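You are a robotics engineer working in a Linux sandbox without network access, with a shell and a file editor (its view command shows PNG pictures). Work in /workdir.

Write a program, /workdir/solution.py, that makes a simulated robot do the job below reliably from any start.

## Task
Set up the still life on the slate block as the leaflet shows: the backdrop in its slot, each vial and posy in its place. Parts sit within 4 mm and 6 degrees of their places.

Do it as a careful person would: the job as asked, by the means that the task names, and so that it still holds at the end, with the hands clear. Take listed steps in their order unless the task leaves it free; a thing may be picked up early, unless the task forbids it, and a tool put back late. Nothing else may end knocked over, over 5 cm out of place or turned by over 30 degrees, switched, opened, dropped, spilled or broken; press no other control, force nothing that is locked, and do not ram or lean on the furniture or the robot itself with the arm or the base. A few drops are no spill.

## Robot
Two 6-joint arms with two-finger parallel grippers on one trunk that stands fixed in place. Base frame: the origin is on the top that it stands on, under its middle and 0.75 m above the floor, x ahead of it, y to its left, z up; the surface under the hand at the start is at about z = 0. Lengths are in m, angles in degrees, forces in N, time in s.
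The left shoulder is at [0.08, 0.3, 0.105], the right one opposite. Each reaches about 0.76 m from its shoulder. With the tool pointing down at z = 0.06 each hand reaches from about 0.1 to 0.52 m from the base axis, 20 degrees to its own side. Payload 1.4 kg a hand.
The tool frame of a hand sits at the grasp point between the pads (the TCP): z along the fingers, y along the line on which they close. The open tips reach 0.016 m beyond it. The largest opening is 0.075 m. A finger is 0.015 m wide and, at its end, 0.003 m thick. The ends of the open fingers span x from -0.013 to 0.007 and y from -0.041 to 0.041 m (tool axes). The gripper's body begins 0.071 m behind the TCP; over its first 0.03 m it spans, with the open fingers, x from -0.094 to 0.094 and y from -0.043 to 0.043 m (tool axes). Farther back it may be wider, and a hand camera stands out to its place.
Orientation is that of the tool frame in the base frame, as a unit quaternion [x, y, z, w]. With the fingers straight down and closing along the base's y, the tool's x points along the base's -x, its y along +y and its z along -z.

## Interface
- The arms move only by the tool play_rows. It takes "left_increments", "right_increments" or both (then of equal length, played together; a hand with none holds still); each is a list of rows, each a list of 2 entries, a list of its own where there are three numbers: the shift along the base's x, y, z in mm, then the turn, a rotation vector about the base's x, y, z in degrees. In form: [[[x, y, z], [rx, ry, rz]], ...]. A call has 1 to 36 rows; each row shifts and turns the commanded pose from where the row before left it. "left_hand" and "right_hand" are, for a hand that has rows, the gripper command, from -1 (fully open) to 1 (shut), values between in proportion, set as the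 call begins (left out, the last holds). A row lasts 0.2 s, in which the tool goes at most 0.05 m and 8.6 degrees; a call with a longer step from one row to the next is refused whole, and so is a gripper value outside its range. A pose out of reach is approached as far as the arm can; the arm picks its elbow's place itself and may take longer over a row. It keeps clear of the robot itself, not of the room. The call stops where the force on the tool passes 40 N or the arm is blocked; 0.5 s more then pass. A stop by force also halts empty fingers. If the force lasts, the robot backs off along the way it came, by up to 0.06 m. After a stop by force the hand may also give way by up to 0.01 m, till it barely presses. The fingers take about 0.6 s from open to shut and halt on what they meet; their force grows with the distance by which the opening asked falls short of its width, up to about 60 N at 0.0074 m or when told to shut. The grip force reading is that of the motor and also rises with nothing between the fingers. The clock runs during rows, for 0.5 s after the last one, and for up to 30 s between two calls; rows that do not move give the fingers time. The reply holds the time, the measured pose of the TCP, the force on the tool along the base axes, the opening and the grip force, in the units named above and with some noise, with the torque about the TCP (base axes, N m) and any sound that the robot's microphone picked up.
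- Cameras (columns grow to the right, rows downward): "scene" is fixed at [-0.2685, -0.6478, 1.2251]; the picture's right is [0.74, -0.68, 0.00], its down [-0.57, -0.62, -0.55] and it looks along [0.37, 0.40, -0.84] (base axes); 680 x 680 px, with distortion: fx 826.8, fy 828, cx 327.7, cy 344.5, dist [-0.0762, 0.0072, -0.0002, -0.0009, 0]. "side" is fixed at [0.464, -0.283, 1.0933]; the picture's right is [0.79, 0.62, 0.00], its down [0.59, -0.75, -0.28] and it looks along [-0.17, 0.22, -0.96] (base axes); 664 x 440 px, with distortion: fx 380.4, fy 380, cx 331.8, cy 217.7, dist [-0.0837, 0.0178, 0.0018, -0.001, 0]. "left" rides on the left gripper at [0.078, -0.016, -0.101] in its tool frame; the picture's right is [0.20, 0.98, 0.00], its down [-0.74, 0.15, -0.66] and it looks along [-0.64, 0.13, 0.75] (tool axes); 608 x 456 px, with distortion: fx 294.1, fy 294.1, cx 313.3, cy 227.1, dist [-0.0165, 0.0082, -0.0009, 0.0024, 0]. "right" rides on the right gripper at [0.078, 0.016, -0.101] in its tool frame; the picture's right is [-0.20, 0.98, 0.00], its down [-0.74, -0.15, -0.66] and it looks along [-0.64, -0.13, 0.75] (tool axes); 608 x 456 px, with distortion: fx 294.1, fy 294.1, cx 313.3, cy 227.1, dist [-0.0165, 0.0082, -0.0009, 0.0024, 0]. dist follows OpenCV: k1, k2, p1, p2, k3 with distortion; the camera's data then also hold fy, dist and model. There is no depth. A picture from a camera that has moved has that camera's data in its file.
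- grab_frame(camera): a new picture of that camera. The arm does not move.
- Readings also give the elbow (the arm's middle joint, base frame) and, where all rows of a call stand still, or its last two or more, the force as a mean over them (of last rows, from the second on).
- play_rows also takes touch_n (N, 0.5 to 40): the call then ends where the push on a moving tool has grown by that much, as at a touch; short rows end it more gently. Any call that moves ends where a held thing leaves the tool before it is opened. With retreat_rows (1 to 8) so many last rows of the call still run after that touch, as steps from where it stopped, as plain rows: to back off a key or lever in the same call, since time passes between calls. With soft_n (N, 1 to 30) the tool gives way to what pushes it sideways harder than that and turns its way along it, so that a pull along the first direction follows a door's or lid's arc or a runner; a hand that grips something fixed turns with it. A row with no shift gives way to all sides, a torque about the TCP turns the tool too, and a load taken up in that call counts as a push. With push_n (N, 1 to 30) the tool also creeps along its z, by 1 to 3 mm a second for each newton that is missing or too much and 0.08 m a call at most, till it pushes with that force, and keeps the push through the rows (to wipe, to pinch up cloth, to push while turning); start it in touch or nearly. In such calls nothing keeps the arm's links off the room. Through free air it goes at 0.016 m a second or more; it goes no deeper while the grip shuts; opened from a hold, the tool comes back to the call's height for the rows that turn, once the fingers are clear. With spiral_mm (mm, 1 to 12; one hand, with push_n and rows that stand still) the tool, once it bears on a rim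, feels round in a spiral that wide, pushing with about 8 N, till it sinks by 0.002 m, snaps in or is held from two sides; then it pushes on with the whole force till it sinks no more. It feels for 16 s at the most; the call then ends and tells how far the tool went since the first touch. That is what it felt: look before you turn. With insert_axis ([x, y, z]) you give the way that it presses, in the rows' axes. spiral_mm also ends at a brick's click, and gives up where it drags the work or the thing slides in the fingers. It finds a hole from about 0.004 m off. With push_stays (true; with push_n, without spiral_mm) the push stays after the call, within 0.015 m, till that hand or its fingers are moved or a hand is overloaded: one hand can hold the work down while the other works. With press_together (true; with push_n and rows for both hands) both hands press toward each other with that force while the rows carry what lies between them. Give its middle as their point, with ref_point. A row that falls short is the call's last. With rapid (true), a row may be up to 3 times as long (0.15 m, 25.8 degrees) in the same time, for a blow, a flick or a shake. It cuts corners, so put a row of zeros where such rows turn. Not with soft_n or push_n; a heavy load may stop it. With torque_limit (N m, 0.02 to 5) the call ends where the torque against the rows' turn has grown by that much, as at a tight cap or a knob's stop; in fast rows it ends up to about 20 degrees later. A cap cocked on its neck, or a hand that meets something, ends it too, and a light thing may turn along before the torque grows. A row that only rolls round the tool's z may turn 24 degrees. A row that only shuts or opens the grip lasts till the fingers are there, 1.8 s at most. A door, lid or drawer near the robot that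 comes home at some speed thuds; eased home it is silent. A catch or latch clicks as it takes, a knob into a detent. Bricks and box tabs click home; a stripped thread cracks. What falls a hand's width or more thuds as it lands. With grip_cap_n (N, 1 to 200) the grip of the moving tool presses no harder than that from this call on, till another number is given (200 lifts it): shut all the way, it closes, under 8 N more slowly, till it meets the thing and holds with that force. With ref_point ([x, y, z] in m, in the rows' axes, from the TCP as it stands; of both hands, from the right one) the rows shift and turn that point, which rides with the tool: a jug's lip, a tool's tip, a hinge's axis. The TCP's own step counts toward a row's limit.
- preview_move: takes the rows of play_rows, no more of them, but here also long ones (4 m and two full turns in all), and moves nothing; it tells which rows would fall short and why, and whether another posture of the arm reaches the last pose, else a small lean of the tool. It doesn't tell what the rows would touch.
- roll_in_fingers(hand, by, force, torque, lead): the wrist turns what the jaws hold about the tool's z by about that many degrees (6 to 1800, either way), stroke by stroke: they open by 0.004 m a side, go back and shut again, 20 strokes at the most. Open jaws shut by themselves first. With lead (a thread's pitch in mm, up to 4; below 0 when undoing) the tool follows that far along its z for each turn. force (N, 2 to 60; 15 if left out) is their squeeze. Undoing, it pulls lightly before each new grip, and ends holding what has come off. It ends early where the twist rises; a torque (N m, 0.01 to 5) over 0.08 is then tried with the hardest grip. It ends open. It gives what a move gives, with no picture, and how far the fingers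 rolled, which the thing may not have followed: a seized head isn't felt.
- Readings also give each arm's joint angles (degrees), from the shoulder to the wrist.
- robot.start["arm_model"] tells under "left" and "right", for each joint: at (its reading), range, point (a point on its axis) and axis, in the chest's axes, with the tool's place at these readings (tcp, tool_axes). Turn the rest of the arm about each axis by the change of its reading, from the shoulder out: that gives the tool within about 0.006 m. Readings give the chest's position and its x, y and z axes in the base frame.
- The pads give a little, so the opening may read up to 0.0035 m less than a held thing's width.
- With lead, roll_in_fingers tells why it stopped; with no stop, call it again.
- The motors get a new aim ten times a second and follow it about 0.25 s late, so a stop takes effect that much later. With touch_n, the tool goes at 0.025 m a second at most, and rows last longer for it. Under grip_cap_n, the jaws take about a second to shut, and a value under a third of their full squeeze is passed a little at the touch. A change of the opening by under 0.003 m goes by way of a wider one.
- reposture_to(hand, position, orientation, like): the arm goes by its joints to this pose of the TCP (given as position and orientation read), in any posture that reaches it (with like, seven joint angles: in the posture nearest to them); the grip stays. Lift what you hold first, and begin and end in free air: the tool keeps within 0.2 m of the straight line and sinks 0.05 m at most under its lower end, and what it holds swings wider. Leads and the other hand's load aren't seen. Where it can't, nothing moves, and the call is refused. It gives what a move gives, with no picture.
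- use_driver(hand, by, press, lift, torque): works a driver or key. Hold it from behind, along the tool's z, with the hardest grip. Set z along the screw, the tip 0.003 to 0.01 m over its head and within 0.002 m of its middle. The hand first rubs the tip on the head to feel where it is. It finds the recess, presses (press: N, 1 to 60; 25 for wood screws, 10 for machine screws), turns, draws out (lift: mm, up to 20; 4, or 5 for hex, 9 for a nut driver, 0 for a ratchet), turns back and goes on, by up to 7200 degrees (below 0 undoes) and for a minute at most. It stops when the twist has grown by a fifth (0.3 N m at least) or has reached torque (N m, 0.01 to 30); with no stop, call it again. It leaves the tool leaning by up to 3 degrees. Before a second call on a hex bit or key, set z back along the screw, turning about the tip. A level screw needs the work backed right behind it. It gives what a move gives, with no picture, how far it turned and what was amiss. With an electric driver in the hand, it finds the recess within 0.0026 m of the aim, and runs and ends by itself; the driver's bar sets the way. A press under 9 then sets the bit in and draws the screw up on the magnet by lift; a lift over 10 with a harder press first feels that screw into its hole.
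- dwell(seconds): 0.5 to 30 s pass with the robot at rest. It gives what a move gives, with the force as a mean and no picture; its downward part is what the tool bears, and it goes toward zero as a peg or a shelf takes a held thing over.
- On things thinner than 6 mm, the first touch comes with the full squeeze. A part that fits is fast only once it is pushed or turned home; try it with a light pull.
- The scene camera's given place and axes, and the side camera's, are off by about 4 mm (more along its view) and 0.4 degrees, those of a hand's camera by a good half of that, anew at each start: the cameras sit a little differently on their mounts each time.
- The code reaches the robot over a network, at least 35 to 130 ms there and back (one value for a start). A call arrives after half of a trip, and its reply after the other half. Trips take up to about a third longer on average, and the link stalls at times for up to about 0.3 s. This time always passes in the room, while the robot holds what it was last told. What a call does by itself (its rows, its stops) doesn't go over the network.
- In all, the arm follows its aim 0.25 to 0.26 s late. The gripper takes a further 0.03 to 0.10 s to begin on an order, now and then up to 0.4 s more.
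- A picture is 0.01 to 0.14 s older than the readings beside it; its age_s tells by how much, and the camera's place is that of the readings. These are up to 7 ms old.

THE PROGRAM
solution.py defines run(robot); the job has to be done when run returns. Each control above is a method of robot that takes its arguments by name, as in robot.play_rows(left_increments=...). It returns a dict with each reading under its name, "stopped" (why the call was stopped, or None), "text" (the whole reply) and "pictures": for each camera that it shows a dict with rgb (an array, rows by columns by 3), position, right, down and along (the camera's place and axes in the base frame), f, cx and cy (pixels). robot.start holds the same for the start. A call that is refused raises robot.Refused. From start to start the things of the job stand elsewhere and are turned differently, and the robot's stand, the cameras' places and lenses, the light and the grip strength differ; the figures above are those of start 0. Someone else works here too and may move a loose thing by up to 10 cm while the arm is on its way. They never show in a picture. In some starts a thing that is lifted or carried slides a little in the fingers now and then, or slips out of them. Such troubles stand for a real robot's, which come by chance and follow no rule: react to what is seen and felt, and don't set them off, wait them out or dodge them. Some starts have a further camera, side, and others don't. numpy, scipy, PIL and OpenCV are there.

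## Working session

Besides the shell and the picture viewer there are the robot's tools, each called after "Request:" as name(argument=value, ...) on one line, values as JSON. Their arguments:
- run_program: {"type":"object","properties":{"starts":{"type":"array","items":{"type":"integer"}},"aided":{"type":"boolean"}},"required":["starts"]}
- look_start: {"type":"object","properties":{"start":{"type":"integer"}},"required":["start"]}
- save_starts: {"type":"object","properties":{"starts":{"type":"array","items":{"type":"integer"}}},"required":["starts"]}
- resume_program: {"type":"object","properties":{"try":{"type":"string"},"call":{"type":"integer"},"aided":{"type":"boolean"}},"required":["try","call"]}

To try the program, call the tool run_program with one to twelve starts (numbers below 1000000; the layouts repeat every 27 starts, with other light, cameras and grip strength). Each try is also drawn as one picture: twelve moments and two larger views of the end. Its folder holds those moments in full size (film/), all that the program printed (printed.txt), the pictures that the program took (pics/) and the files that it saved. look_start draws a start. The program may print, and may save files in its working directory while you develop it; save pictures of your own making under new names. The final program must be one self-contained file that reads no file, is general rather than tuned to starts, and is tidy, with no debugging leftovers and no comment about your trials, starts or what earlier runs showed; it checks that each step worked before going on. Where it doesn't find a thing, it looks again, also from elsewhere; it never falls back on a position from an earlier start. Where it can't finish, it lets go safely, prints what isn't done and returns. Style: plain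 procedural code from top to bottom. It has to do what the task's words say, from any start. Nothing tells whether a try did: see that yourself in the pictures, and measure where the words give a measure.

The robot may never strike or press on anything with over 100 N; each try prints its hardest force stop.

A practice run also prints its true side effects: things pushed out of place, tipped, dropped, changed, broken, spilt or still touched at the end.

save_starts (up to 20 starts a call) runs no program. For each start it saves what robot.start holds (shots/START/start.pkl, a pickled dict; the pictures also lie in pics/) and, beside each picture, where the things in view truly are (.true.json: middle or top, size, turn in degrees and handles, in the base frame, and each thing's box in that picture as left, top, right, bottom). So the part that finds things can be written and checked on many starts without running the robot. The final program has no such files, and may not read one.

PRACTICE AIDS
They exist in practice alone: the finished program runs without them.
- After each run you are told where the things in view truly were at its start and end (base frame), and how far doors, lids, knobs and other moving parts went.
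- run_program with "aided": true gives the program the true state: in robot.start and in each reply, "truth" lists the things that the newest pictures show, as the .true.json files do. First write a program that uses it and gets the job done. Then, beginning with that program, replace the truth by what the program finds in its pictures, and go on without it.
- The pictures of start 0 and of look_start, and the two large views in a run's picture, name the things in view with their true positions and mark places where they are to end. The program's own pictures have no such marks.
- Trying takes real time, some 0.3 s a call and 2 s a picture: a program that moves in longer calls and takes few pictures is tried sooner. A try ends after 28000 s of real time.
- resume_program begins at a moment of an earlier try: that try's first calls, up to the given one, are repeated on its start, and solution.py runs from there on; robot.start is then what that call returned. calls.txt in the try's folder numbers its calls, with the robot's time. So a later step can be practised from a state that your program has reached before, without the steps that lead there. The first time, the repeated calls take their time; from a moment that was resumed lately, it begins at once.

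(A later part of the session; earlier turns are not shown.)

```bash
cd /workdir && cat src/f_move.py && sed -n 1,60p src/a_kin.py
```

```text
from e_plan import *
# ---------------------------------------------------------------- moving

# Per joint: how far friction holds it back, how that and its sag grow with each N m of weight, and its N m a radian.
STICTION = np.radians([0.45, 0.43, 0.3, 0.6, 0.62, 0.63])
STICTION_UNDER_LOAD = np.radians([0, 0.095, 0.105, 0.25, 0.8, 0])
SAG = np.radians([0, 0.023, 0.027, 0.08, 0.55, 0])
MOST_DROOP = np.radians([0.4, 0.6, 0.6, 1.5, 1.5, 1.5])
STIFFNESS = np.array([80, 80, 80, 10, 10, 10.0])
SWAY = np.array([1, 1, -1, 1, 1, 1])
LINK_MASS = ((0, 0, 0, 0), (1.47, 0, 0, 0.13), (0.98, 0.12, 0, 0.054), (0.47, 0.06, 0, 0.054), (0.4, 0, 0, 0), (0.7, 0.075, 0, -0.005))
OUT_OF_REACH = "out of reach"
HELD_WIDTH = {"board": (0.0009, 0.005), "vial": (0.0155, 0.022), "posy": (0.0009, 0.014)}


def check(condition, trouble):
    if not condition:
        raise RuntimeError(trouble)


def weight_torques(hand, q):
    rotations, points, _ = chain(hand, q)
    weights = [(mass, points[k] + rotations[k] @ centre) for k, (mass, *centre) in enumerate(LINK_MASS)]
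    moments = np.array([sum(mass * (centre - points[k]) for mass, centre in weights[k:]) for k in range(6)])
    return 9.81 * (np.cross(UP, moments) * [rotations[k][:, JOINT_AXIS[k]] for k in range(6)]).sum(1)


def joint_error(hand, q, trend, values):
    """How far the joints are from their readings: offset, play after the last motion, sag, and play under the weight."""
    torque = weight_torques(hand, q)
    return values[..., 0:6] + values[..., 6:12] * trend + values[..., 12:18] * torque + values[..., 18:24] * np.tanh(torque / 0.06)


def aim_for(job, hand, q, trend=0):
    """What to ask of the motors for a posture, and how far friction would hold each joint back from it."""
    torque = weight_torques(hand, q)
    return (q - joint_error(hand, q, trend, arm_values(job, hand)) - SAG * torque + job["droop"][hand],
            STICTION + STICTION_UNDER_LOAD * abs(torque))


def motor_angles(hand, pose):
    return joints_for(hand, STAND[hand] @ pose)[0]


def motor_pose(hand, angles):
    return inverse(STAND[hand]) @ tool_pose(hand, angles)


def arm_values(job, hand):
    return job["value"][job["index"][hand]]


def tool_of(job, hand):
    return tool_pose(hand, job["q"][hand])


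def take_readings(job, reply):
    job["reply"] = reply
    for hand in HANDS:
        job["read"][hand] = frame(Rotation.from_quat(reply[hand + "_orientation"]).as_matrix(), reply[hand + "_position"])
        angles = motor_angles(hand, job["read"][hand])
        job["q"][hand] = angles + joint_error(hand, angles, job["trend"][hand], arm_values(job, hand))
        job["width"][hand] = reply[hand + "_width"]


def send(job, hand, aims, **options):
    """Plays the rows that lead the commanded pose through these poses; tells why they were stopped, if so."""
    rows, before = [], job["aim"][hand]
    for aim in aims:
        shift, spin = 1000 * (aim - before)[:3, 3], np.degrees(turn_vector(aim[:3, :3] @ before[:3, :3].T))
        count = int(max(np.linalg.norm(shift) / 48, np.linalg.norm(spin) / 8.4)) + 1
        shift, spin = (shift / count).round(1), (spin / count).round(2)
        rows += [[shift, spin]] * count
        before = frame(turn(np.radians(count * spin)) @ before[:3, :3], before[:3, 3] + 0.001 * count * shift)
    job["aim"][hand] = before
    for chunk in np.array_split(np.array(rows), -(-len(rows) // 36)):
        take_readings(job, job["robot"].play_rows(**{hand + "_increments": chunk.tolist()}, **options))
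        if job["reply"]["stopped"] or OUT_OF_REACH in job["reply"]["text"]:
            job["aim"][hand] = job["read"][hand]
            job["adrift"].add(hand)
            return job["reply"]["stopped"] or OUT_OF_REACH
    return None


def follow(job, hand, postures, **options):
    """Goes through postures, one a row, aiming ahead by what the joints' friction holds back."""
    aims, before, trend = [], job["q"][hand], job["trend"][hand]
    for q in postures:
        trend, before = np.clip(trend + (q - before) / 0.004, -1, 1), q
        angles, stiction = aim_for(job, hand, q, trend)
        aims.append(angles + 0.9 * stiction * trend)
    job["trend"][hand] = trend
    return send(job, hand, motor_pose(hand, aims + [aims[-1], angles]), **options)


def paced(hand, way, step):
    """Postures along a way, about a step of the tool apart, easing in and out."""
    line = np.vstack([between(a, b, 0.003) for a, b in zip(way, way[1:])])
    moves = six_of(inverse(tool_pose(hand, line[:-1])) @ tool_pose(hand, line[1:]))
    length = np.r_[0, np.cumsum(np.max([np.linalg.norm(moves[:, :3], axis=1), 0.33 * np.linalg.norm(moves[:, 3:], axis=1),
                                        0.25 * abs(np.diff(line, axis=0)).max(1)], 0) + 1e-9)]
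    count = int(length[-1] / step) + 3
    steps = np.minimum(np.minimum(np.arange(count) + 1.0, count - 0.4 - np.arange(count)), 2.5)
    return np.array([np.interp(np.cumsum(steps) / steps.sum() * length[-1], length, angles) for angles in line.T]).T


def clear_way(job, hand, goal, berth):
    """Postures, one a row, that bring the arm with its load to a goal, as far from everything as can be found."""
    name, grip = job["held"].get(hand, (None, None))
    ends, bulk = np.array([job["q"][hand], goal]), (job["width"][hand], load_of(name, grip) if name else NO_LOAD)
    spare = clearance(hand, ends, body_solids(hand, job["q"][OTHER[hand]], berth), *bulk).min() - 0.025
    for berth, margin in ((np.clip(berth + spare, 0, berth), 0.028), (0, 0.022), (0, 0.012), (0, 0.012)):
        way = find_way(hand, *ends, obstacles_for(job, hand, [name], berth), *bulk, margin)
        if way is not None:
            break
    check(way is not None, f"the {hand} arm has no clear way")
    return paced(hand, way, 0.03 if name else 0.04)


def travel(job, hand, goal):
    """Brings the arm to a posture; where the robot won't go so near itself, it goes back and farther round."""
    start = job["q"][hand]
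    job["droop"][hand] *= abs(goal - start).max() < 0.5
    for berth in (0.035, 0.08):
        stopped = follow(job, hand, clear_way(job, hand, goal, berth))
        carry_along(job, hand)
        if not stopped and hand in job["adrift"]:
            regain_aim(job, hand, goal)
        if not stopped or abs(job["q"][hand] - goal).max() < 0.06:
            return
        check(stopped == OUT_OF_REACH, f"the {hand} arm was stopped: {stopped}")
        follow(job, hand, clear_way(job, hand, start, 0))
        carry_along(job, hand)
    check(False, f"the {hand} arm can't get past the robot's body")


def regain_aim(job, hand, posture):
    """After a call has ended early the commanded pose is in doubt; swayed free of friction, the arm shows it."""
    job["adrift"].discard(hand)
    settle(job, hand, tool_pose(hand, posture), np.inf)
    job["droop"][hand] = np.zeros(6)
    job["aim"][hand] = motor_pose(hand, aim_for(job, hand, job["q"][hand])[0])


def try_travel(job, hand, goal):
    """Travels where that is only of use, not needed; tells whether it got there."""
    try:
        travel(job, hand, goal)
    except RuntimeError:
        log("no travel", traceback.format_exc()[-200:])  # DEV
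        return False
    return True


def blend(a, b, count):
    share = np.arange(1, count + 1)[:, None] / count
    return frame(turn(share * turn_vector(b[:3, :3] @ a[:3, :3].T)) @ a[:3, :3], a[:3, 3] + share * (b - a)[:3, 3])


def glide(job, hand, pose, step=0.008, **options):
    """Moves the tool straight to a pose."""
    now = tool_of(job, hand)
    move = six_of(inverse(now) @ pose)
    count = int(max(np.linalg.norm(move[:3]), 0.2 * np.linalg.norm(move[3:])) / step) + 1
    stopped = follow(job, hand, joints_for(hand, blend(now, pose, count))[0], **options)
    carry_along(job, hand)
    return stopped


def settle(job, hand, pose, tolerance=0.0015, sway=1.4, point=(0, 0, 0)):
    """Frees the joints from their friction by a fading sway about the pose, until a point of the tool rests there."""
    q = joints_for(hand, pose)[0]
    job["trend"][hand] = np.zeros(6)
    for gain in (0.6, 0.5, 0.4, 0.3):
        angles, stiction = aim_for(job, hand, q)
        sizes = np.arange(sway, 0.3, -0.15)
        sizes = np.r_[np.repeat(sizes * (-1) ** np.arange(len(sizes))[::-1], 2), 0]
        send(job, hand, motor_pose(hand, angles + np.outer(sizes, SWAY * stiction)))
        carry_along(job, hand)
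        job["droop"][hand] = np.clip(job["droop"][hand] + gain * (q - job["q"][hand]), -MOST_DROOP, MOST_DROOP)
        tool, sway = tool_of(job, hand), min(sway, 1.2)
        miss = np.r_[(apply(tool, point) - apply(pose, point)) * [1, 1, 0.5], 0.08 * six_of(inverse(pose) @ tool)[3:]]
        if np.linalg.norm(miss) < tolerance or force_on(job, hand) > 7:
            break


def bear(job, hand, poses, points, forces, sway=0.9):
    """Leads the tool through poses, swaying against the joints' friction, while it presses with forces at points."""
    q = joints_for(hand, poses)[0]
    rotations, origins, _ = chain(hand, q)
    torques = np.stack([(np.cross(rotation[:, :, axis], points - origin) * forces).sum(1)
                        for rotation, origin, axis in zip(rotations, origins, JOINT_AXIS)], 1)
    sizes = sway * np.resize([1, 1, -1, -1], len(q)) * np.minimum(np.arange(len(q))[::-1] / 3, 1)
    job["trend"][hand] = np.zeros(6)
    angles, stiction = aim_for(job, hand, q[-1])
    send(job, hand, motor_pose(hand, angles + q - q[-1] + torques / STIFFNESS + np.outer(sizes, SWAY * stiction)))
    carry_along(job, hand)


def force_on(job, hand):
    return np.linalg.norm(job["reply"][hand + "_contact_force"])


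def holding(job, hand):
    least, most = HELD_WIDTH[kind_of(job["held"][hand][0])]
    return least < job["width"][hand] < most


def carry_along(job, hand):
    if hand in job["held"]:
        name, grip = job["held"][hand]
        job["world"][name] = tool_of(job, hand) @ inverse(grip)
        job["spots"].pop(name, None)
        check(holding(job, hand), f"the {hand} hand has no hold of the {title_of(name)}")


def set_fingers(job, hand, width, rows=2, **options):
    send(job, hand, [job["aim"][hand]] * rows, **{hand + "_hand": float(np.clip(1 - width / 0.0375, -1, 1))}, **options)
    return job["width"][hand]


def park(job, hand):
    if abs(job["q"][hand] - PARKED[hand]).max() > 0.1:
        travel(job, hand, PARKED[hand])


def lift_clear(job, hand, table):
    """Raises a hand straight up and off a near wall, leaning it only as the wrist needs, and draws it in; tells whether it got there."""
    way, start = [job["q"][hand]], tool_of(job, hand)
    if clearance(hand, way[0], solids("table", table)[:1], job["width"][hand])[0] < 0.03:
        start = shifted(start, -0.02 * table[:3, 1])
    leans = turn(np.outer(np.arange(0, 1.2, 0.02), about(2, way[0][0]) @ [0, -1, 0])) @ start[:3, :3]
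    for z in np.arange(start[2, 3] + 0.01, 0.32, 0.02):
        q, room = joints_for(hand, frame(leans, np.r_[start[:2, 3], z]))
        if room.max() > 0.02:
            way.append(q[np.argmax(room > 0.02)])
    return not follow(job, hand, paced(hand, way + [np.r_[way[-1][0], LOOKOUT[1:]]], 0.03))
import itertools

import cv2
import numpy as np
from scipy.linalg import block_diag
from scipy.spatial.transform import Rotation

# ---------------------------------------------------------------- frames

UP = np.array([0.0, 0.0, 1.0])
RANDOM = np.random.default_rng(0)


def unit(v):
    v = np.asarray(v, float)
    return v / (np.linalg.norm(v, axis=-1, keepdims=True) + 1e-12)


def turn(vector):
    return Rotation.from_rotvec(vector).as_matrix()


def turn_vector(matrix):
    return Rotation.from_matrix(matrix).as_rotvec()


def frame(rotation=np.eye(3), position=(0, 0, 0)):
    rotation, position = np.asarray(rotation, float), np.asarray(position, float)
    out = np.zeros(np.broadcast_shapes(rotation.shape[:-2], position.shape[:-1]) + (4, 4))
    out[..., :3, :3], out[..., :3, 3], out[..., 3, 3] = rotation, position, 1
    return out


def flat_frame(x, y, yaw, z=0.0):
    return frame(about(2, yaw), (x, y, z))


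def inverse(pose):
    back = np.swapaxes(pose[..., :3, :3], -1, -2)
    return frame(back, -(back @ pose[..., :3, 3:])[..., 0])


def apply(pose, points):
    return np.asarray(points, float) @ pose[:3, :3].T + pose[:3, 3]


def shifted(pose, offset):
    return frame(pose[..., :3, :3], pose[..., :3, 3] + offset)


def nudge(six):
    """The pose for a shift and a rotation vector (..., 6)."""
    six = np.asarray(six, float)
    return frame(turn(six[..., 3:]), six[..., :3])


def six_of(pose):
    return np.concatenate([pose[..., :3, 3], turn_vector(pose[..., :3, :3])], -1)
```

```bash
cd /workdir && cat tools.py && cat fake.py && cat an.py
```

```text
import pickle, json, numpy as np, cv2, glob, os
def load(s): return pickle.load(open(f'/workdir/shots/{s}/start.pkl','rb'))
def truth(s):
    out={}
    for f in glob.glob(f'/workdir/shots/{s}/pics/*.true.json'):
        for t in json.load(open(f))['things']:
            out[(t['name'],tuple(t['centre']))]=t
    return list(out.values())
def mont(ims,cols,name,scale=1.0):
    h=max(i.shape[0] for i in ims); w=max(i.shape[1] for i in ims)
    rows=(len(ims)+cols-1)//cols
    M=np.zeros((rows*h,cols*w,3),np.uint8)
    for k,i in enumerate(ims):
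        if i.ndim==2: i=np.dstack([i]*3)
        M[(k//cols)*h:(k//cols)*h+i.shape[0],(k%cols)*w:(k%cols)*w+i.shape[1]]=i
    if scale!=1: M=cv2.resize(M,None,fx=scale,fy=scale,interpolation=cv2.INTER_AREA if scale<1 else cv2.INTER_CUBIC)
    cv2.imwrite('/workdir/tmp/'+name,M[...,::-1])
import sys; sys.path.insert(0,'/workdir/src')
NAMES={'slate block':'block','backdrop board':'board','short glass vial':'green','medium glass vial':'blue','tall glass vial':'orange','pink dried posy':'pink','teal dried posy':'teal','yellow dried posy':'yellow','stem rest':'rest','still life leaflet':'leaflet','slotted block':'holder'}
def true_world(T):
    from a_kin import flat_frame,frame,about
    if isinstance(T,int): T=truth(T)
    W={}; bd=[t for t in T if t['name']=='clear pane']
    for t in T:
        n=NAMES.get(t['name']); c=t['centre']
        if n is None or (n=='holder' and (c[1]>0.6 or c[0]<0.05)): continue
        P=flat_frame(c[0],c[1],np.radians(t['yaw']))
        if n=='board': P[2,3]=0.006
        if 'posy' in t['name']: P=P@frame(about(1,np.pi/2),(-0.105,0,0.02))
        W[n]=P
    return W
LAY=[s for s in range(27) if s!=22]
def perr(n,P,T):
    from a_kin import apply,inverse
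    c=(0,0,.105) if n in('pink','teal','yellow') else (0,0,0)
    d=np.linalg.norm((apply(P,c)-apply(T,c))[:2])*1000
    if n in('blue','green','orange'): return d,0
    k=2 if n in('pink','teal','yellow') else 0
    x=P[:3,k]@T[:3,k]
    if n in('board','rest','holder'): x=abs(x)
    return d,np.degrees(np.arccos(np.clip(x,-1,1)))

def read_joints(hand, reply):
    angles = np.delete(reply[hand + "_joint angles"], 2) - np.array([0, 0, 90, 0, 90, 0])
    return np.radians(angles) * {"left": np.array([-1, 1, 1, 1, 1, -1]), "right": np.array([1, 1, 1, 1, -1, 1])}[hand]
def full_world(s):
    TB={**pickle.load(open('/workdir/tmp/tables0.pkl','rb')),**pickle.load(open('/workdir/tmp/tables1.pkl','rb'))}
    W=true_world(s); W['table']=TB[s]['table']
    for n in TB[s]: W.setdefault(n,TB[s][n])
    return W
np.set_printoptions(precision=2,suppress=True,linewidth=190)
# kinematic stand-in with oracle sight: catches crashes and planning failures
import sys,os; sys.path[:0]=['/workdir']
from tools import load,full_world,LAY
exec(compile(open('/workdir/solution.py').read(),'/workdir/solution.py','exec'))
os.makedirs('/workdir/tmp/dry',exist_ok=True); os.chdir('/workdir/tmp/dry')
class Fake:
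    Refused=KeyError
    def __init__(s,n):
        s.start=load(n); s.r={k:v for k,v in s.start.items() if k!='pictures'}; s.W=full_world(n); s.r['stopped']=None; s.r['text']=''; s.pics=0; s.worst=1
        s.T={h:frame(Rotation.from_quat(s.r[h+'_orientation']).as_matrix(),s.r[h+'_position']) for h in HANDS}; s.q={h:motor_angles(h,s.T[h]) for h in HANDS}
    def dwell(s,**kw): return dict(s.r)
    def play_rows(s,**kw):
        for h in HANDS:
            rows=kw.get(h+'_increments',[]); assert len(rows)<=36
            for d,r in rows:
                assert np.linalg.norm(d)<50 and np.linalg.norm(r)<8.6
                s.T[h]=frame(turn(np.radians(r))@s.T[h][:3,:3],s.T[h][:3,3]+np.array(d)/1000); s.r['clock']+=.2
                q=motor_angles(h,s.T[h]); t=weight_torques(h,q); D=STICTION+STICTION_UNDER_LOAD*abs(t); q=q+SAG*t; s.q[h]=np.clip(s.q[h],q-.85*D,q+.85*D)
            if h+'_hand' in kw: s.r[h+'_width']=(1-kw[h+'_hand'])*.0375 or THICKNESS[kind_of(CUR[0])]-.001
            T=motor_pose(h,s.q[h]); s.r[h+'_position']=T[:3,3]; s.r[h+'_orientation']=Rotation.from_matrix(T[:3,:3]).as_quat()
        s.r['clock']+=.6; return dict(s.r)
STIFFNESS=STIFFNESS*30
CUR=[None]; Wrap=lambda r:r
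def save(*a): pass
LOGS=[]
def log(*a): LOGS.append(a)
def take_view(job,name,*a): job['robot'].pics+=1; job['views']=job['views'][-9:]+[dict(name=name,number=job['robot'].pics)]
def follow_bystanders(job): pass
def find_lost(job,views):
    for n in lost_things(job): expect(job,n,job['robot'].W[n])
    return True
def doubt_at(job,name,point): return np.diag([1,.5,.2])*RANDOM.choice((.0009,.003))**2
def find_all(job):
    for n,P in job['robot'].W.items():
        if n in THINGS: expect(job,n,P)
        else: job['world'][n]=P
    return True
def sight(job,v,n): return 1
def adjust(job): pass
def search(v,n,p,*a,**k): return p[0],1
_rg=reach_and_grip
def reach_and_grip(job,name,*a): CUR[0]=name; return _rg(job,name,*a)
_fw=find_way
def find_way(*a):
    t=time.time(); w=_fw(*a)
    if time.time()-t>2 or w is None: print('   slow way %.1fs'%(time.time()-t),CUR,w is not None,sys._getframe(2).f_code.co_name,clearance(a[0],np.array(a[1:3]),*a[3:6])*1000)
    return w
for s in (LAY[int(sys.argv[1])::2] if len(sys.argv)==2 else map(int,sys.argv[2:])):
    f=Fake(s); t=time.time(); LOGS.clear(); import io,contextlib; o=io.StringIO()
    with contextlib.redirect_stdout(o): run(f)
    print(o.getvalue().strip().split('\n')[-1][:40],o.getvalue().count('slow'),end=' '); print(s,'clock %d pics %d cpu %d plans %d'%(f.r['clock'],f.pics,time.time()-t,sum(a[0]=='PLAN' for a in LOGS)),{str(a[1:]) for a in LOGS if a[0]=='TROUBLE'},'MB',resource.getrusage(0).ru_maxrss//1024,flush=True)
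    if os.environ.get('G'): print('   G',[(a[1],float(a[2]),a[4]) for a in LOGS if a[0]=='PLAN' and a[1] in POSIES])
    if sys.argv[1]=='v': [print(*a) for a in LOGS]
import sys,os,glob; sys.path[:0]=['/workdir']
from tools import load,true_world,perr,mont,read_joints,NAMES
import re as _re
for _f in sorted(glob.glob('/workdir/src/[a-z]_*.py')): exec(compile(_re.sub(r'^from [a-z]_\w+ import \*','',open(_f).read(),flags=_re.M),_f,'exec'))
exec(open('/workdir/dev.py').read())
os.makedirs('/workdir/tmp/dry',exist_ok=True); os.chdir('/workdir/tmp/dry')
def calls(run):
    out=[]
    with open('/workdir/runs/%s/calls.pkl'%run,'rb') as f:
        while True:
            try: out.append(pickle.load(f))
            except EOFError: return out
def getjob(run,tag='end'): return restore(None,sorted(glob.glob('/workdir/runs/%s/job_*%s*.pkl'%(run,tag)))[-1])
def img(v): return np.ascontiguousarray(cv2.imread(v['dir']+'/'+v['file'])[...,::-1])
def overlay(v,name,pose,size=300,text='',bl=()):
    S=fine_outline(name,pose,v); P=np.vstack([s[0] for s in S]); uv=project(v,apply(pose,P)); im=img(v)
    ok=(uv>0).all(1)&(uv<im.shape[1::-1]).all(1)
    if not ok.any(): return np.zeros((size,size,3),np.uint8)
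    c=(uv[ok].min(0)+uv[ok].max(0))/2; r=max((uv[ok].max(0)-uv[ok].min(0)).max()*.6,15); k=size/2/r
    A=np.array([[k,0,size/2-k*c[0]],[0,k,size/2-k*c[1]]]); out=cv2.warpAffine(im,A,(size,size),flags=cv2.INTER_CUBIC)
    if 'rgb' not in v: revive(v)
    _,e,_,seen,found=trace(v,inverse(v['pose'])@pose,S,2)
    seen&=in_sight(v['pose'][:3,3],apply(pose,P),bl,(P[:,2]>.031)&(name=='block'))
    for p,q,s,f in zip(uv[ok],e[ok],seen[ok],found[ok]):
        col=(0,0,255) if not s else (0,255,0) if f and np.linalg.norm(p-q)<.9 else (255,0,0)
        cv2.circle(out,tuple(np.round((A@np.r_[p,1])*8).astype(int).tolist()),8,col,-1,cv2.LINE_AA,3)
    cv2.putText(out,text,(2,12),0,.42,(255,255,0),1); return out
```

View /workdir/tmp/m22.png

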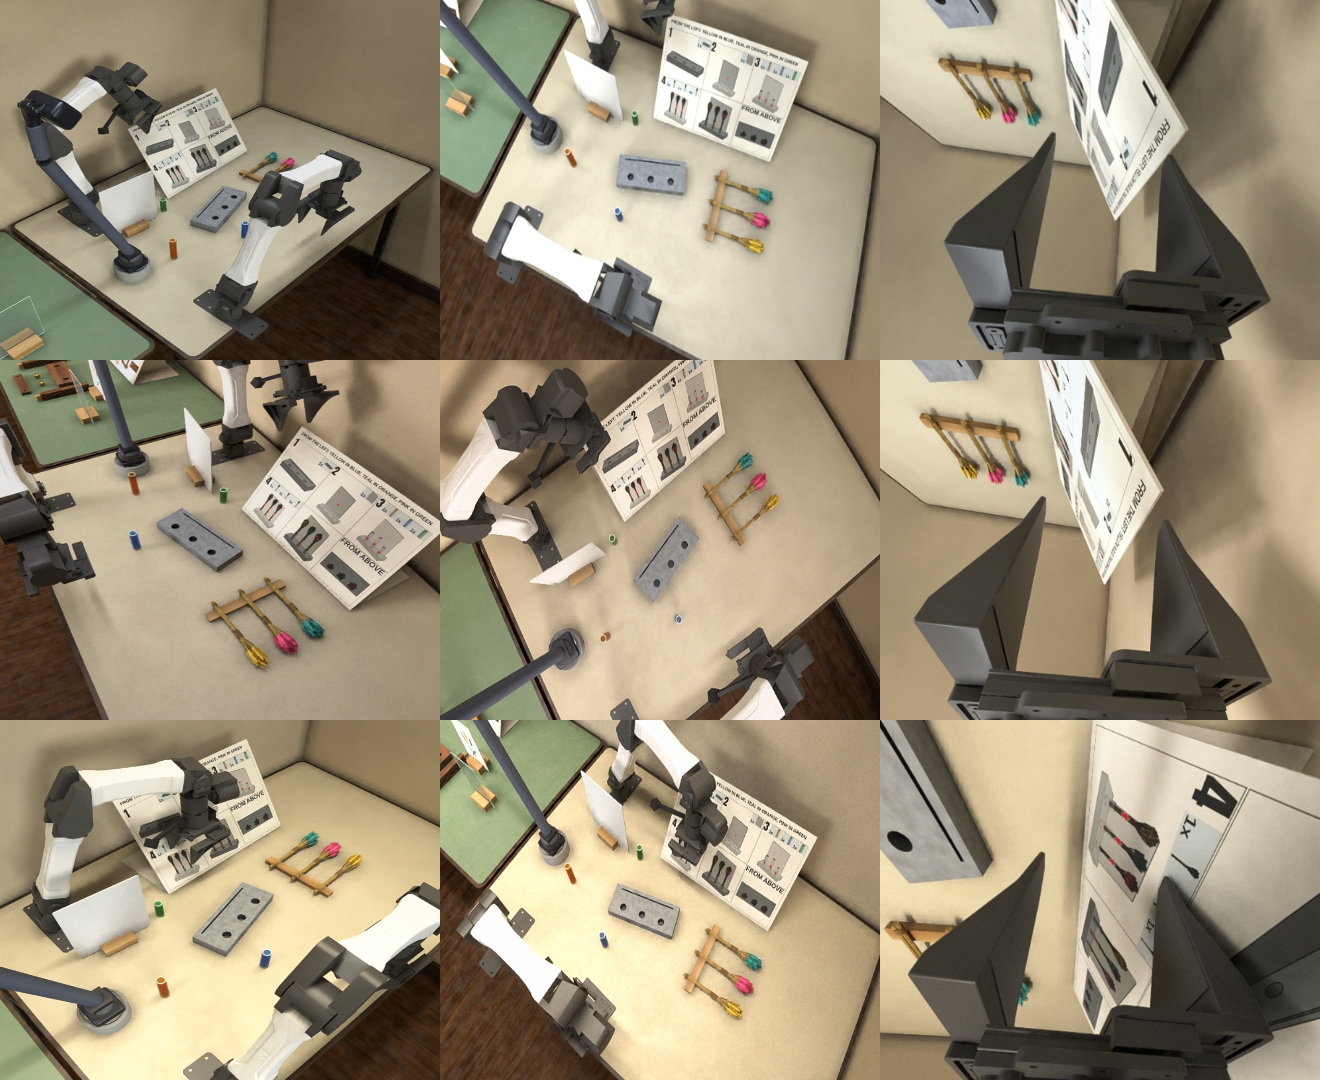

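```bash
cd /workdir && sed -n 60,143p src/a_kin.py && grep -n "LOOKOUT\|PARKED" src/*.py | head -20 && ls shots | tr '\n' ' '
```

```text
def adjoint(pose):
    """Takes a small shift and turn from the pose's own axes to those that it is given in."""
    rotation = pose[:3, :3]
    return np.block([[rotation, np.cross(pose[:3, 3], rotation.T).T], [np.zeros((3, 3)), rotation]])


def about(axis, angle):
    """Rotation matrices about a coordinate axis, for any array of angles."""
    angle = np.asarray(angle, float)
    i, j = (axis + 1) % 3, (axis + 2) % 3
    out = np.zeros(angle.shape + (3, 3))
    out[..., axis, axis] = 1
    out[..., i, i] = out[..., j, j] = np.cos(angle)
    out[..., j, i] = np.sin(angle)
    out[..., i, j] = -out[..., j, i]
    return out


def yaw_of(vector):
    return np.arctan2(vector[1], vector[0])


def wrap(angle):
    return (angle + np.pi) % (2 * np.pi) - np.pi


# ---------------------------------------------------------------- arm kinematics

HANDS = ("left", "right")
OTHER = {"left": "right", "right": "left"}
FOOT = {"left": np.array([0.06, 0.3, 0.0]), "right": np.array([0.06, -0.3, 0.0])}
JOINT_AXIS = (2, 1, 1, 1, 2, 0)
LINK = np.array([[0.02, 0, 0.105], [0, 0, 0.264], [0.245, 0, 0.06], [0.074, 0, 0], [0, 0, 0], [0.1663, 0, -0.044]])
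TOOL_AXES = np.array([[0, 0, 1.0], [0, 1, 0], [-1, 0, 0]])
JOINT_LOW = np.radians([-146, -88, -88, -88, -84, -118])
JOINT_HIGH = np.radians([146, 118, 85, 88, 84, 118])
JOINT_LEVER = np.array([0.45, 0.45, 0.4, 0.3, 0.25, 0.18])
PARKED = {hand: np.radians([0, -35, 8, 70, 0, 0]) for hand in HANDS}
LOOKOUT = np.radians([0, -25, -5, 80, 0, 0])

# How each arm's foot and joints are off from their readings, as far as the pictures have shown it.
STAND = {hand: np.eye(4) for hand in HANDS}
JOINT_OFFSET = {hand: np.zeros(6) for hand in HANDS}


def chain(hand, q):
    """Each link's rotation and origin, and the tool's pose, for joint angles q (..., 6)."""
    q = np.asarray(q, float)
    rotation, point = STAND[hand][:3, :3], apply(STAND[hand], FOOT[hand]) + np.zeros(q.shape[:-1] + (3,))
    rotations, points = [], []
    for k in range(6):
        rotation = rotation @ about(JOINT_AXIS[k], q[..., k])
        rotations.append(rotation)
        points.append(point)
        point = point + rotation @ LINK[k]
    return rotations, points, frame(rotation @ TOOL_AXES, point)


def tool_pose(hand, q):
    return chain(hand, q)[2]


def joints_for(hand, pose):
    """Joint angles for tool poses (..., 4, 4) and the room left to the nearest limit (below 0: out of reach)."""
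    pose = inverse(STAND[hand]) @ pose
    flange = pose[..., :3, :3] @ TOOL_AXES.T
    wrist = pose[..., :3, 3] - flange @ LINK[5] - FOOT[hand]
    q1 = np.arctan2(wrist[..., 1], wrist[..., 0])
    local = about(2, -q1) @ flange
    pitch = np.arctan2(-local[..., 2, 0], local[..., 0, 0])
    q5 = np.arcsin(np.clip(local[..., 1, 0], -1, 1))
    q6 = np.arctan2(-local[..., 1, 2], local[..., 1, 1])
    out = np.hypot(wrist[..., 0], wrist[..., 1]) - LINK[0, 0] - LINK[3, 0] * np.cos(pitch)
    high = wrist[..., 2] - LINK[0, 2] + LINK[3, 0] * np.sin(pitch)
    upper, fore = LINK[1, 2], np.linalg.norm(LINK[2])
    cosine = (out ** 2 + high ** 2 - upper ** 2 - fore ** 2) / (2 * upper * fore)
    bend = np.arccos(np.clip(cosine, -1, 1))
    q2 = np.arctan2(out, high) - np.arctan2(fore * np.sin(bend), upper + fore * np.cos(bend))
    q3 = bend - np.arctan2(LINK[2, 0], LINK[2, 2])
    q = np.stack([q1, q2, q3, wrap(pitch - q2 - q3), q5, q6], -1)
    low, high = JOINT_LOW + np.maximum(JOINT_OFFSET[hand], 0), JOINT_HIGH + np.minimum(JOINT_OFFSET[hand], 0)
    room = np.minimum(np.minimum(q - low, high - q).min(-1), (bend - 0.3) / 3)
    return q, room
src/a_kin.py:98:PARKED = {hand: np.radians([0, -35, 8, 70, 0, 0]) for hand in HANDS}
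src/a_kin.py:99:LOOKOUT = np.radians([0, -25, -5, 80, 0, 0])
src/e_plan.py:13:    return dict(job, q=PARKED)
src/f_move.py:223:    if abs(job["q"][hand] - PARKED[hand]).max() > 0.1:
src/f_move.py:224:        travel(job, hand, PARKED[hand])
src/f_move.py:237:    return not follow(job, hand, paced(hand, way + [np.r_[way[-1][0], LOOKOUT[1:]]], 0.03))
src/g_map.py:317:            try_travel(job, hand, LOOKOUT + inward * np.array([angle, 0, 0, 0, 0, 1.7]))
0 1 10 100 10004 1001 11 12 123456 13 14 15 16 17 18 184 19 2 20 2002 21 23 238 24 25 26 27 28 29 3 30 31 32 33 34 35 36 37 38 39 4 5 50005 5003 6 654321 7 751 777 8 9 999999 
```

```bash
cd /workdir && cat src/e_plan.py
```

```text
from c_room import *
# ---------------------------------------------------------------- grips and ways

OPENING = {"board": 0.026, "vial": 0.042, "posy": 0.032}
LETTING_GO = {"board": 0.02, "vial": 0.034, "posy": 0.024}
THICKNESS = {"board": BOARD_THICK, "vial": 2 * VIAL_RADIUS, "posy": 2 * STEM_RADIUS}
ROOMY, TIGHT, HOVER = 0.014, 0.003, 0.01
BOARD_TWISTS = np.radians([0, 6, -6, 12, -12, 17, -17])  # where no grip is square to it, the board turns into the fingers
NO_LOAD = np.zeros((0, 4))


def parked(job):
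    return dict(job, q=PARKED)


def obstacles_for(job, hand, without=(), berth=0.0):
    return body_solids(hand, job["q"][OTHER[hand]], berth) + [
        solid for name, pose in job["world"].items() if name not in without for solid in solids(name, pose)]


def gap_to_part(name, grips, balls):
    centres = balls[:, :3] @ np.swapaxes(grips[..., :3, :3], -1, -2) + grips[..., None, :3, 3]
    return np.min([(np.linalg.norm(np.maximum(abs(centres - centre) - half, 0), axis=-1) - rounding - balls[:, 3]).min(-1)
                   for _, centre, half, rounding, _ in solids(name, np.eye(4))], 0)


def exits_of(name, grips):
    """For each grip, three shifts in the part's frame that free the open fingers, and which of them are of use."""
    back = -grips[:, :3, 2]
    ways = np.stack([back, UP + 0 * back, unit(back * [1, 1, 0] + [1e-6, 0, 0])], 1)
    lengths = np.arange(0.02, 0.125, 0.01)
    moved = shifted(grips[:, None, None], ways[:, :, None] * lengths[:, None])
    free = gap_to_part(name, moved, FINGER_BALLS) > 0.014
    unhindered = np.minimum(gap_to_part(name, moved, PALM_BALLS),
                            gap_to_part(name, moved, FINGER_BALLS + [0, OPENING[kind_of(name)] / 2, 0, 0])) > 0
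    usable = (free & np.logical_and.accumulate(unhindered, -1)).any(-1)
    return ways * lengths[free.argmax(-1)][..., None], usable


def grips_of(name, pose=np.eye(4)):
    """The tool's poses in a part's frame that hold it, with more for a fallen vial, and how much less each is liked."""
    kind = kind_of(name)
    if kind == "board":
        options = [(x, z, lean, 0, 0.01 * abs(x)) for x in (-0.08, -0.06, -0.03, 0, 0.03, 0.06, 0.08)
                   for z in (0.06, 0.1, 0.14, 0.17, 0.19, 0.21) for lean in range(-110, 111, 10)]
    elif kind == "vial":
        top = VIAL_HEIGHT[name]
        ways = itertools.product(range(-90, 61, 15), (0,)) if stands(pose) else itertools.product(range(-120, 91, 10), (0, 0.006))
        options = [(0, z, lean, back, 0.03 * z + 0.003 * (abs(lean) < 20) + 0.2 * back) for lean, back in ways
                   for z in (top - 0.012, max(0.038, top - 0.034))]
    else:
        options = [(0, z, lean, back, 0.03 * (0.104 - z) + 0.3 * back) for z in (0.06, 0.08, 0.104) for back in (0.003, 0.007)
                   for lean in (-120, -95, -80, -68, -58, -50, -42, 45, 55, 64, 72, 82, 100, 125)]
    x, z, lean, back, dislike = np.array(options).T
    grips = frame(about(1, -np.radians(lean)) @ np.diag([-1.0, 1, -1]), np.c_[x, 0 * x, z])
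    grips = grips @ frame(position=np.c_[0.003 * (kind == "vial") + 0 * x, 0 * x, -back])
    camera = [0.083, 0, -0.107, 0.018]
    fingers = FINGER_BALLS + [0, THICKNESS[kind] / 2, 0, 0]
    usable = (gap_to_part(name, grips, np.vstack([PALM_BALLS, camera])) > 0.003) & (gap_to_part(name, grips, fingers) > -0.007)
    return grips[usable], dislike[usable]


def ways_in(name, grips):
    """The ways by which a held part can enter its place: poses relative to the seated part, the deepest first."""
    if name not in POSIES:
        return [(frame(position=np.outer((0, BLOCK_TOP - BLOCK_FLOOR + HOVER), UP))[:, None], 0.0)]
    full = VIAL_HEIGHT[VIAL_OF[name]] - VIAL_FLOOR
    deep = np.clip(grips[:, 2, 3] - 0.026, 0.03, full)
    shallow = np.clip(full + grips[:, 2, 3] - 0.118, 0.034, full)
    ways = []
    for depth, lean, dislike in ((deep, 0, 0), (shallow, 0, 0.002), (shallow, -10, 0.004), (shallow, 10, 0.004)):
        depths = np.array([depth, 0.014 + 0 * deep, -HOVER + 0 * deep])
        leans = np.radians([0.3 * lean, lean, lean])[:, None]
        ways.append((frame(about(1, leans), full * UP) @ frame(position=-depths[..., None] * UP), dislike))
    return ways


def rate(job, hand, name, pose, grips, placing=False, extra=()):
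    """For each grip, the most room that the hand has at a part's pose and on its way to and from there."""
    obstacles = obstacles_for(job, hand, [name]) + list(extra)
    width = (LETTING_GO if placing else OPENING)[kind_of(name)]
    spins = pose @ frame(about(2, np.radians(np.arange(0, 360, 180 if name == "board" else 6))))
    spins = spins[abs(spins[:, 2, 1]) < 0.45]
    best = [{"score": -1.0}] * len(grips)
    for steps, dislike in ways_in(name, grips) if placing else [(np.eye(4)[None, None], 0.0)]:
        parts = np.broadcast_to(spins[None, :, None] @ steps[:, None], (len(steps), len(spins), len(grips), 4, 4))
        if not placing:
            parts = np.concatenate([parts, shifted(parts, 0.028 * UP)])
        q, room = joints_for(hand, parts @ grips)
        wanted = np.array([choice["score"] for choice in best]) < ROOMY - dislike
        spin, grip = np.nonzero((room.min(0) > 0) & wanted)
        if not len(grip):
            continue
        score = room_score(hand, q[:, spin, grip], room[:, spin, grip], obstacles, width)
        spin, grip, score = spin[score > 0], grip[score > 0], score[score > 0]
        if not len(grip):
            continue
        released = steps[0] @ grips  # a posy that is let go early sinks on between the fingers
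        exits, usable = exits_of(name, released)
        usable &= (gap_to_part(name, released, np.vstack([PALM_BALLS, FINGER_BALLS + [0, width / 2, 0, 0]])) > 0)[:, None]
        away = spins[spin, None] @ shifted(released[grip, None], exits[grip] * np.reshape((0.5, 1), (2, 1, 1, 1)))
        scores = room_score(hand, *joints_for(hand, away), obstacles, width)
        scores = np.where(usable[grip], np.minimum(scores, score[:, None]), -1) - [0, 0.001, 0.001]
        scores -= dislike + 0.01 * abs(spins[spin, 2, 1:2]) + 0.001 * (q[0, spin, grip, 4:5] ** 2)
        for g in np.unique(grip):
            k = np.flatnonzero(grip == g)[scores[grip == g].max(1).argmax()]
            if scores[k].max() > best[g]["score"]:
                best[g] = {"score": scores[k].max(), "hand": hand, "grip": grips[g], "parts": parts[:, spin[k], g],
                           "away": away[1, k, scores[k].argmax()]}
    return best


def room_score(hand, q, room, obstacles, width):
    """The least of the gaps and of the joints' room (0.2 m a radian) along the first axis; little gain once roomy."""
    gaps = np.zeros(room.shape)
    if (room > 0).any():
        gaps[room > 0] = clearance(hand, q[room > 0], obstacles, width, limit=0.03)
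    least = np.minimum(gaps, 0.2 * room + TIGHT * (room > 0)).min(0)
    return np.minimum(least, 0.016 + 0.2 * least)


def scores_of(choices):
    return np.array([choice["score"] for choice in choices])


def elbow_room(job, name, poses):
    """For each of a part's poses, its gap to all else; none near the table's edge."""
    centres = part_balls(name)[:, :3] @ np.swapaxes(poses[:, :3, :3], 1, 2) + poses[:, None, :3, 3]
    things = [rod(foot, foot + 0.1 * UP, 0.1) for foot in (FOOT["left"], FOOT["right"], 0 * UP)] + [
        solid for other, pose in job["world"].items() if other != name for solid in solids(other, pose)]
    gaps = np.min([np.linalg.norm(np.maximum(abs((centres - centre) @ rotation) - half, 0), axis=-1).min(1) - rounding
                   for rotation, centre, half, rounding, _ in things], 0)
    return gaps * on_table(job["world"]["table"], centres, 0.07).all(1)


def free_spots(job, name, count):
    """Poses on the table where a part can be put down to be taken anew, the roomiest first."""
    poses = np.array([flat_frame(*spot) for spot in RANDOM.uniform((0.08, -0.6, -np.pi), (0.52, 0.3, np.pi), (8 * count, 3))])
    if name in POSIES:
        poses = lying(poses, POSY_RESTING, 0.105, POSY_SLOPE)
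    elif not stands(job["world"][name]):
        poses[::2] = lying(poses[::2], VIAL_RADIUS, 0)
    gaps = elbow_room(job, name, poses)
    order = np.argsort(-np.minimum(gaps, 0.06), kind="stable")
    return poses[order[gaps[order] > 0.03][:count]]


def plan_transfer(job, name):
    """How to take a part, and where to put it down first if that grip cannot bring it to its place."""
    grips, dislike = grips_of(name, job["world"][name])
    for _, grip in job["held"].values():
        grips, dislike = np.concatenate([grip[None], grips]), np.r_[0, dislike]
    dislike = np.tile(dislike, 2)
    goal = place_of(name, job["world"]["block"])
    for twist in BOARD_TWISTS if name == "board" and not job["held"] else (0,):
        twisted = frame(about(2, twist) @ grips[:, :3, :3], grips[:, :3, 3])
        picks = [choice for hand in HANDS for choice in rate(job, hand, name, job["world"][name], twisted)]
        if scores_of(picks).max() > 2 * TIGHT:
            break
    taking = (scores_of(picks) - dislike * 0.5) * RANDOM.uniform(0.85 ** job["mishaps"], 1, len(picks))
    for hand in job["held"]:
        taking = np.where(np.arange(len(picks)) == HANDS.index(hand) * len(grips), ROOMY, -1.0)
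    placing = np.concatenate([scores_of(rate(job, hand, name, goal, grips, True)) for hand in HANDS]) - dislike
    direct = np.minimum(taking, placing)
    score, pick, spot = direct.max(), picks[direct.argmax()], None
    hope = min(taking.max(), placing.max(), ROOMY)
    if score < 0.7 * hope and name == "board":
        for k in np.argsort(-taking * RANDOM.uniform(0.7, 1, len(taking)))[:8]:
            if score < min(0.7 * hope, taking[k]):
                passing = min(taking[k], plan_handover(job, HANDS[k // len(grips)], name, grips[k % len(grips)])["score"])
                if passing > score:
                    score, pick = passing, picks[k]
    elif score < 0.7 * hope:
        useful = (np.maximum(taking, placing) > max(score, 0.4 * hope)).reshape(2, -1)
        for pose in free_spots(job, name, 150):
            there = np.full(useful.shape, -1.0)
            for k, hand in enumerate(HANDS):
                if useful[k].any():
                    there[k, useful[k]] = scores_of(rate(job, hand, name, pose, grips[useful[k]]))
            first, second = np.minimum(taking, there.ravel()), np.minimum(placing, there.ravel())
            if min(first.max(), second.max()) > max(score, 1.25 * direct.max()) + 0.001:
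                score, pick, spot = min(first.max(), second.max()), picks[first.argmax()], pose
            if score > 0.85 * hope:
                break
    return score, pick, spot


def next_part(job, names):
    """Which of these parts to set first, so that the tightest of them has the most room."""
    block, room = job["world"]["block"], {}
    for name in names:
        grips = grips_of(name, job["world"][name])[0]
        others = [other for other in names if other != name]
        room[name] = max(scores_of(rate(job, hand, name, job["world"][name], grips)).max() for hand in HANDS)
        for count in range(len(others), -1, -1):
            for earlier in itertools.combinations(others, count):
                extra = [solid for other in earlier for solid in solids(other, place_of(other, block))]
                best = room.get((name, frozenset(others)), -1)
                for hand in HANDS[::-1]:
                    if best < ROOMY:
                        best = max(best, scores_of(rate(job, hand, name, place_of(name, block), grips, True, extra)).max())
                room[name, frozenset(earlier)] = best
    return max(itertools.permutations(names), key=lambda order: sorted(
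        np.minimum([1.5 * room[order[0]]] + [room[name, frozenset(order[:k])] for k, name in enumerate(order)], ROOMY)))[0]


def plan_handover(job, giver, name, grip, any_grip=False):
    """A pose in the air where the other hand can take the board, if possible by a grip that suits its place."""
    taker = OTHER[giver]
    grips, dislike = grips_of(name)
    placing, own = (scores_of(rate(parked(job), hand, name, place_of(name, job["world"]["block"]), grips, True)) - dislike
                    for hand in (taker, giver))
    if any_grip:
        placing = 0.5 * ROOMY - dislike
    elif placing.max() < 0.6 * min(own.max(), ROOMY):
        placing = ROOMY - dislike
    grips, placing = np.concatenate([grips, flat_frame(0, 0, np.pi) @ grips]), np.tile(placing, 2)
    apart = np.linalg.norm(grips[:, :3, 3] - grip[:3, 3], axis=1) > 0.08
    useful = apart & (placing > 0.5 * min(placing[apart].max(), ROOMY))
    grips, placing = grips[useful], placing[useful]
    exits, usable = exits_of(name, grips)
    count, best = 60000, {"score": 0.0}
    which, way = RANDOM.integers(len(grips), size=count), RANDOM.integers(3, size=count)
    yaw, lean, tilt = RANDOM.uniform(-1, 1, (3, count)) * [[np.pi], [0.9], [0.5]]
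    poses = frame(about(2, yaw) @ about(0, lean) @ about(1, tilt), RANDOM.uniform((0.15, -0.25, 0.18), (0.5, 0.25, 0.5), (count, 3)))
    poses = poses @ frame(position=-UP * BOARD_HEIGHT / 2)
    giver_exits, giver_usable = exits_of(name, grip[None])
    leave = giver_exits[0, giver_usable[0].argmax()]
    q_giver, room_giver = joints_for(giver, poses @ shifted(grip, np.outer((0, 1), leave))[:, None])
    q_taker, room_taker = joints_for(taker, poses @ np.stack([grips[which], shifted(grips[which], exits[which, way])]))
    promise = np.minimum(0.1 * np.minimum(room_giver, room_taker).min(0), placing[which]) * usable[which, way]
    promise *= 1 - 0.15 * np.hypot(lean, tilt)
    for k in np.argsort(-promise * RANDOM.uniform(0.6, 1, count))[:400]:
        if promise[k] > best["score"]:
            there = dict(job, q={giver: q_giver[0, k], taker: q_taker[0, k]})
            gap = min(clearance(giver, q_giver[:, k], obstacles_for(there, giver, [name]), OPENING[name]).min(),
                      clearance(taker, q_taker[:, k], obstacles_for(there, taker, [name]), OPENING[name]).min(),
                      clearance(giver, q_giver[0, k], obstacles_for(parked(job), giver, [name]), 0, load_of(name, grip))[0])
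            if min(0.6 * gap, promise[k]) > best["score"]:
                best = {"score": min(0.6 * gap, promise[k]), "hand": taker, "grip": grips[which[k]], "parts": poses[k][None],
                        "away": poses[k] @ shifted(grips[which[k]], exits[which[k], way[k]]), "leave": leave}
    return best if any_grip or best["score"] > TIGHT else plan_handover(job, giver, name, grip, True)


def load_of(name, grip):
    balls = part_balls(name)
    return np.c_[apply(inverse(grip), balls[:, :3]), balls[:, 3]]


def between(a, b, step):
    return np.linspace(a, b, int(np.linalg.norm((b - a) * JOINT_LEVER) / step) + 2)


def find_way(hand, start, goal, obstacles, width, load, margin):
    """Postures between which the arm moves clear of everything: two random trees, then short cuts."""
    ends = np.array([start, goal])
    at_ends = clearance(hand, ends, obstacles, width, load)
    low, high = JOINT_LOW + 0.06, JOINT_HIGH - 0.06
    low[2] = np.clip(ends[:, 2].min() - 0.1, low[2], -0.7)  # a stretched elbow magnifies friction in the force reading

    def reached(a, b):
        line = between(a, b, 0.008)
        needed = (at_ends - 0.002 + 0.12 * np.linalg.norm((line[:, None] - ends) * JOINT_LEVER, axis=2)).min(1)
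        bad = np.flatnonzero(clearance(hand, line, obstacles, width, load) < np.minimum(needed, margin))
        return (b, True) if not len(bad) else (line[max(bad[0] - 2, 0)], False)

    trees = [[[start]], [[goal]]]
    for round_ in range(900):
        growing, other = trees[round_ % 2], trees[1 - round_ % 2]
        aim = growing[RANDOM.integers(len(growing))][-1] + RANDOM.normal(size=6) * RANDOM.choice((0.1, 0.3, 0.8)) * (round_ > 0)
        aim = np.clip(aim, low, high) if round_ else start
        for tree in (growing, other):
            nearest = tree[np.linalg.norm((np.array([way[-1] for way in tree]) - aim) * JOINT_LEVER, axis=1).argmin()]
            aim, met = reached(nearest[-1], aim)
            tree.append(nearest + [aim])
        if met:
            break
    else:
        return None
    way = trees[0][-1] + trees[1][-1][-2::-1]
    for _ in range(2):
        points = [start] + [q for a, b in zip(way, way[1:]) for q in between(a, b, 0.1)[1:]]
        way, k = [start], 0
        while k < len(points) - 1:
            k = next((j for j in range(len(points) - 1, k + 1, -1) if reached(points[k], points[j])[1]), k + 1)
            way.append(points[k])
    return way
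```

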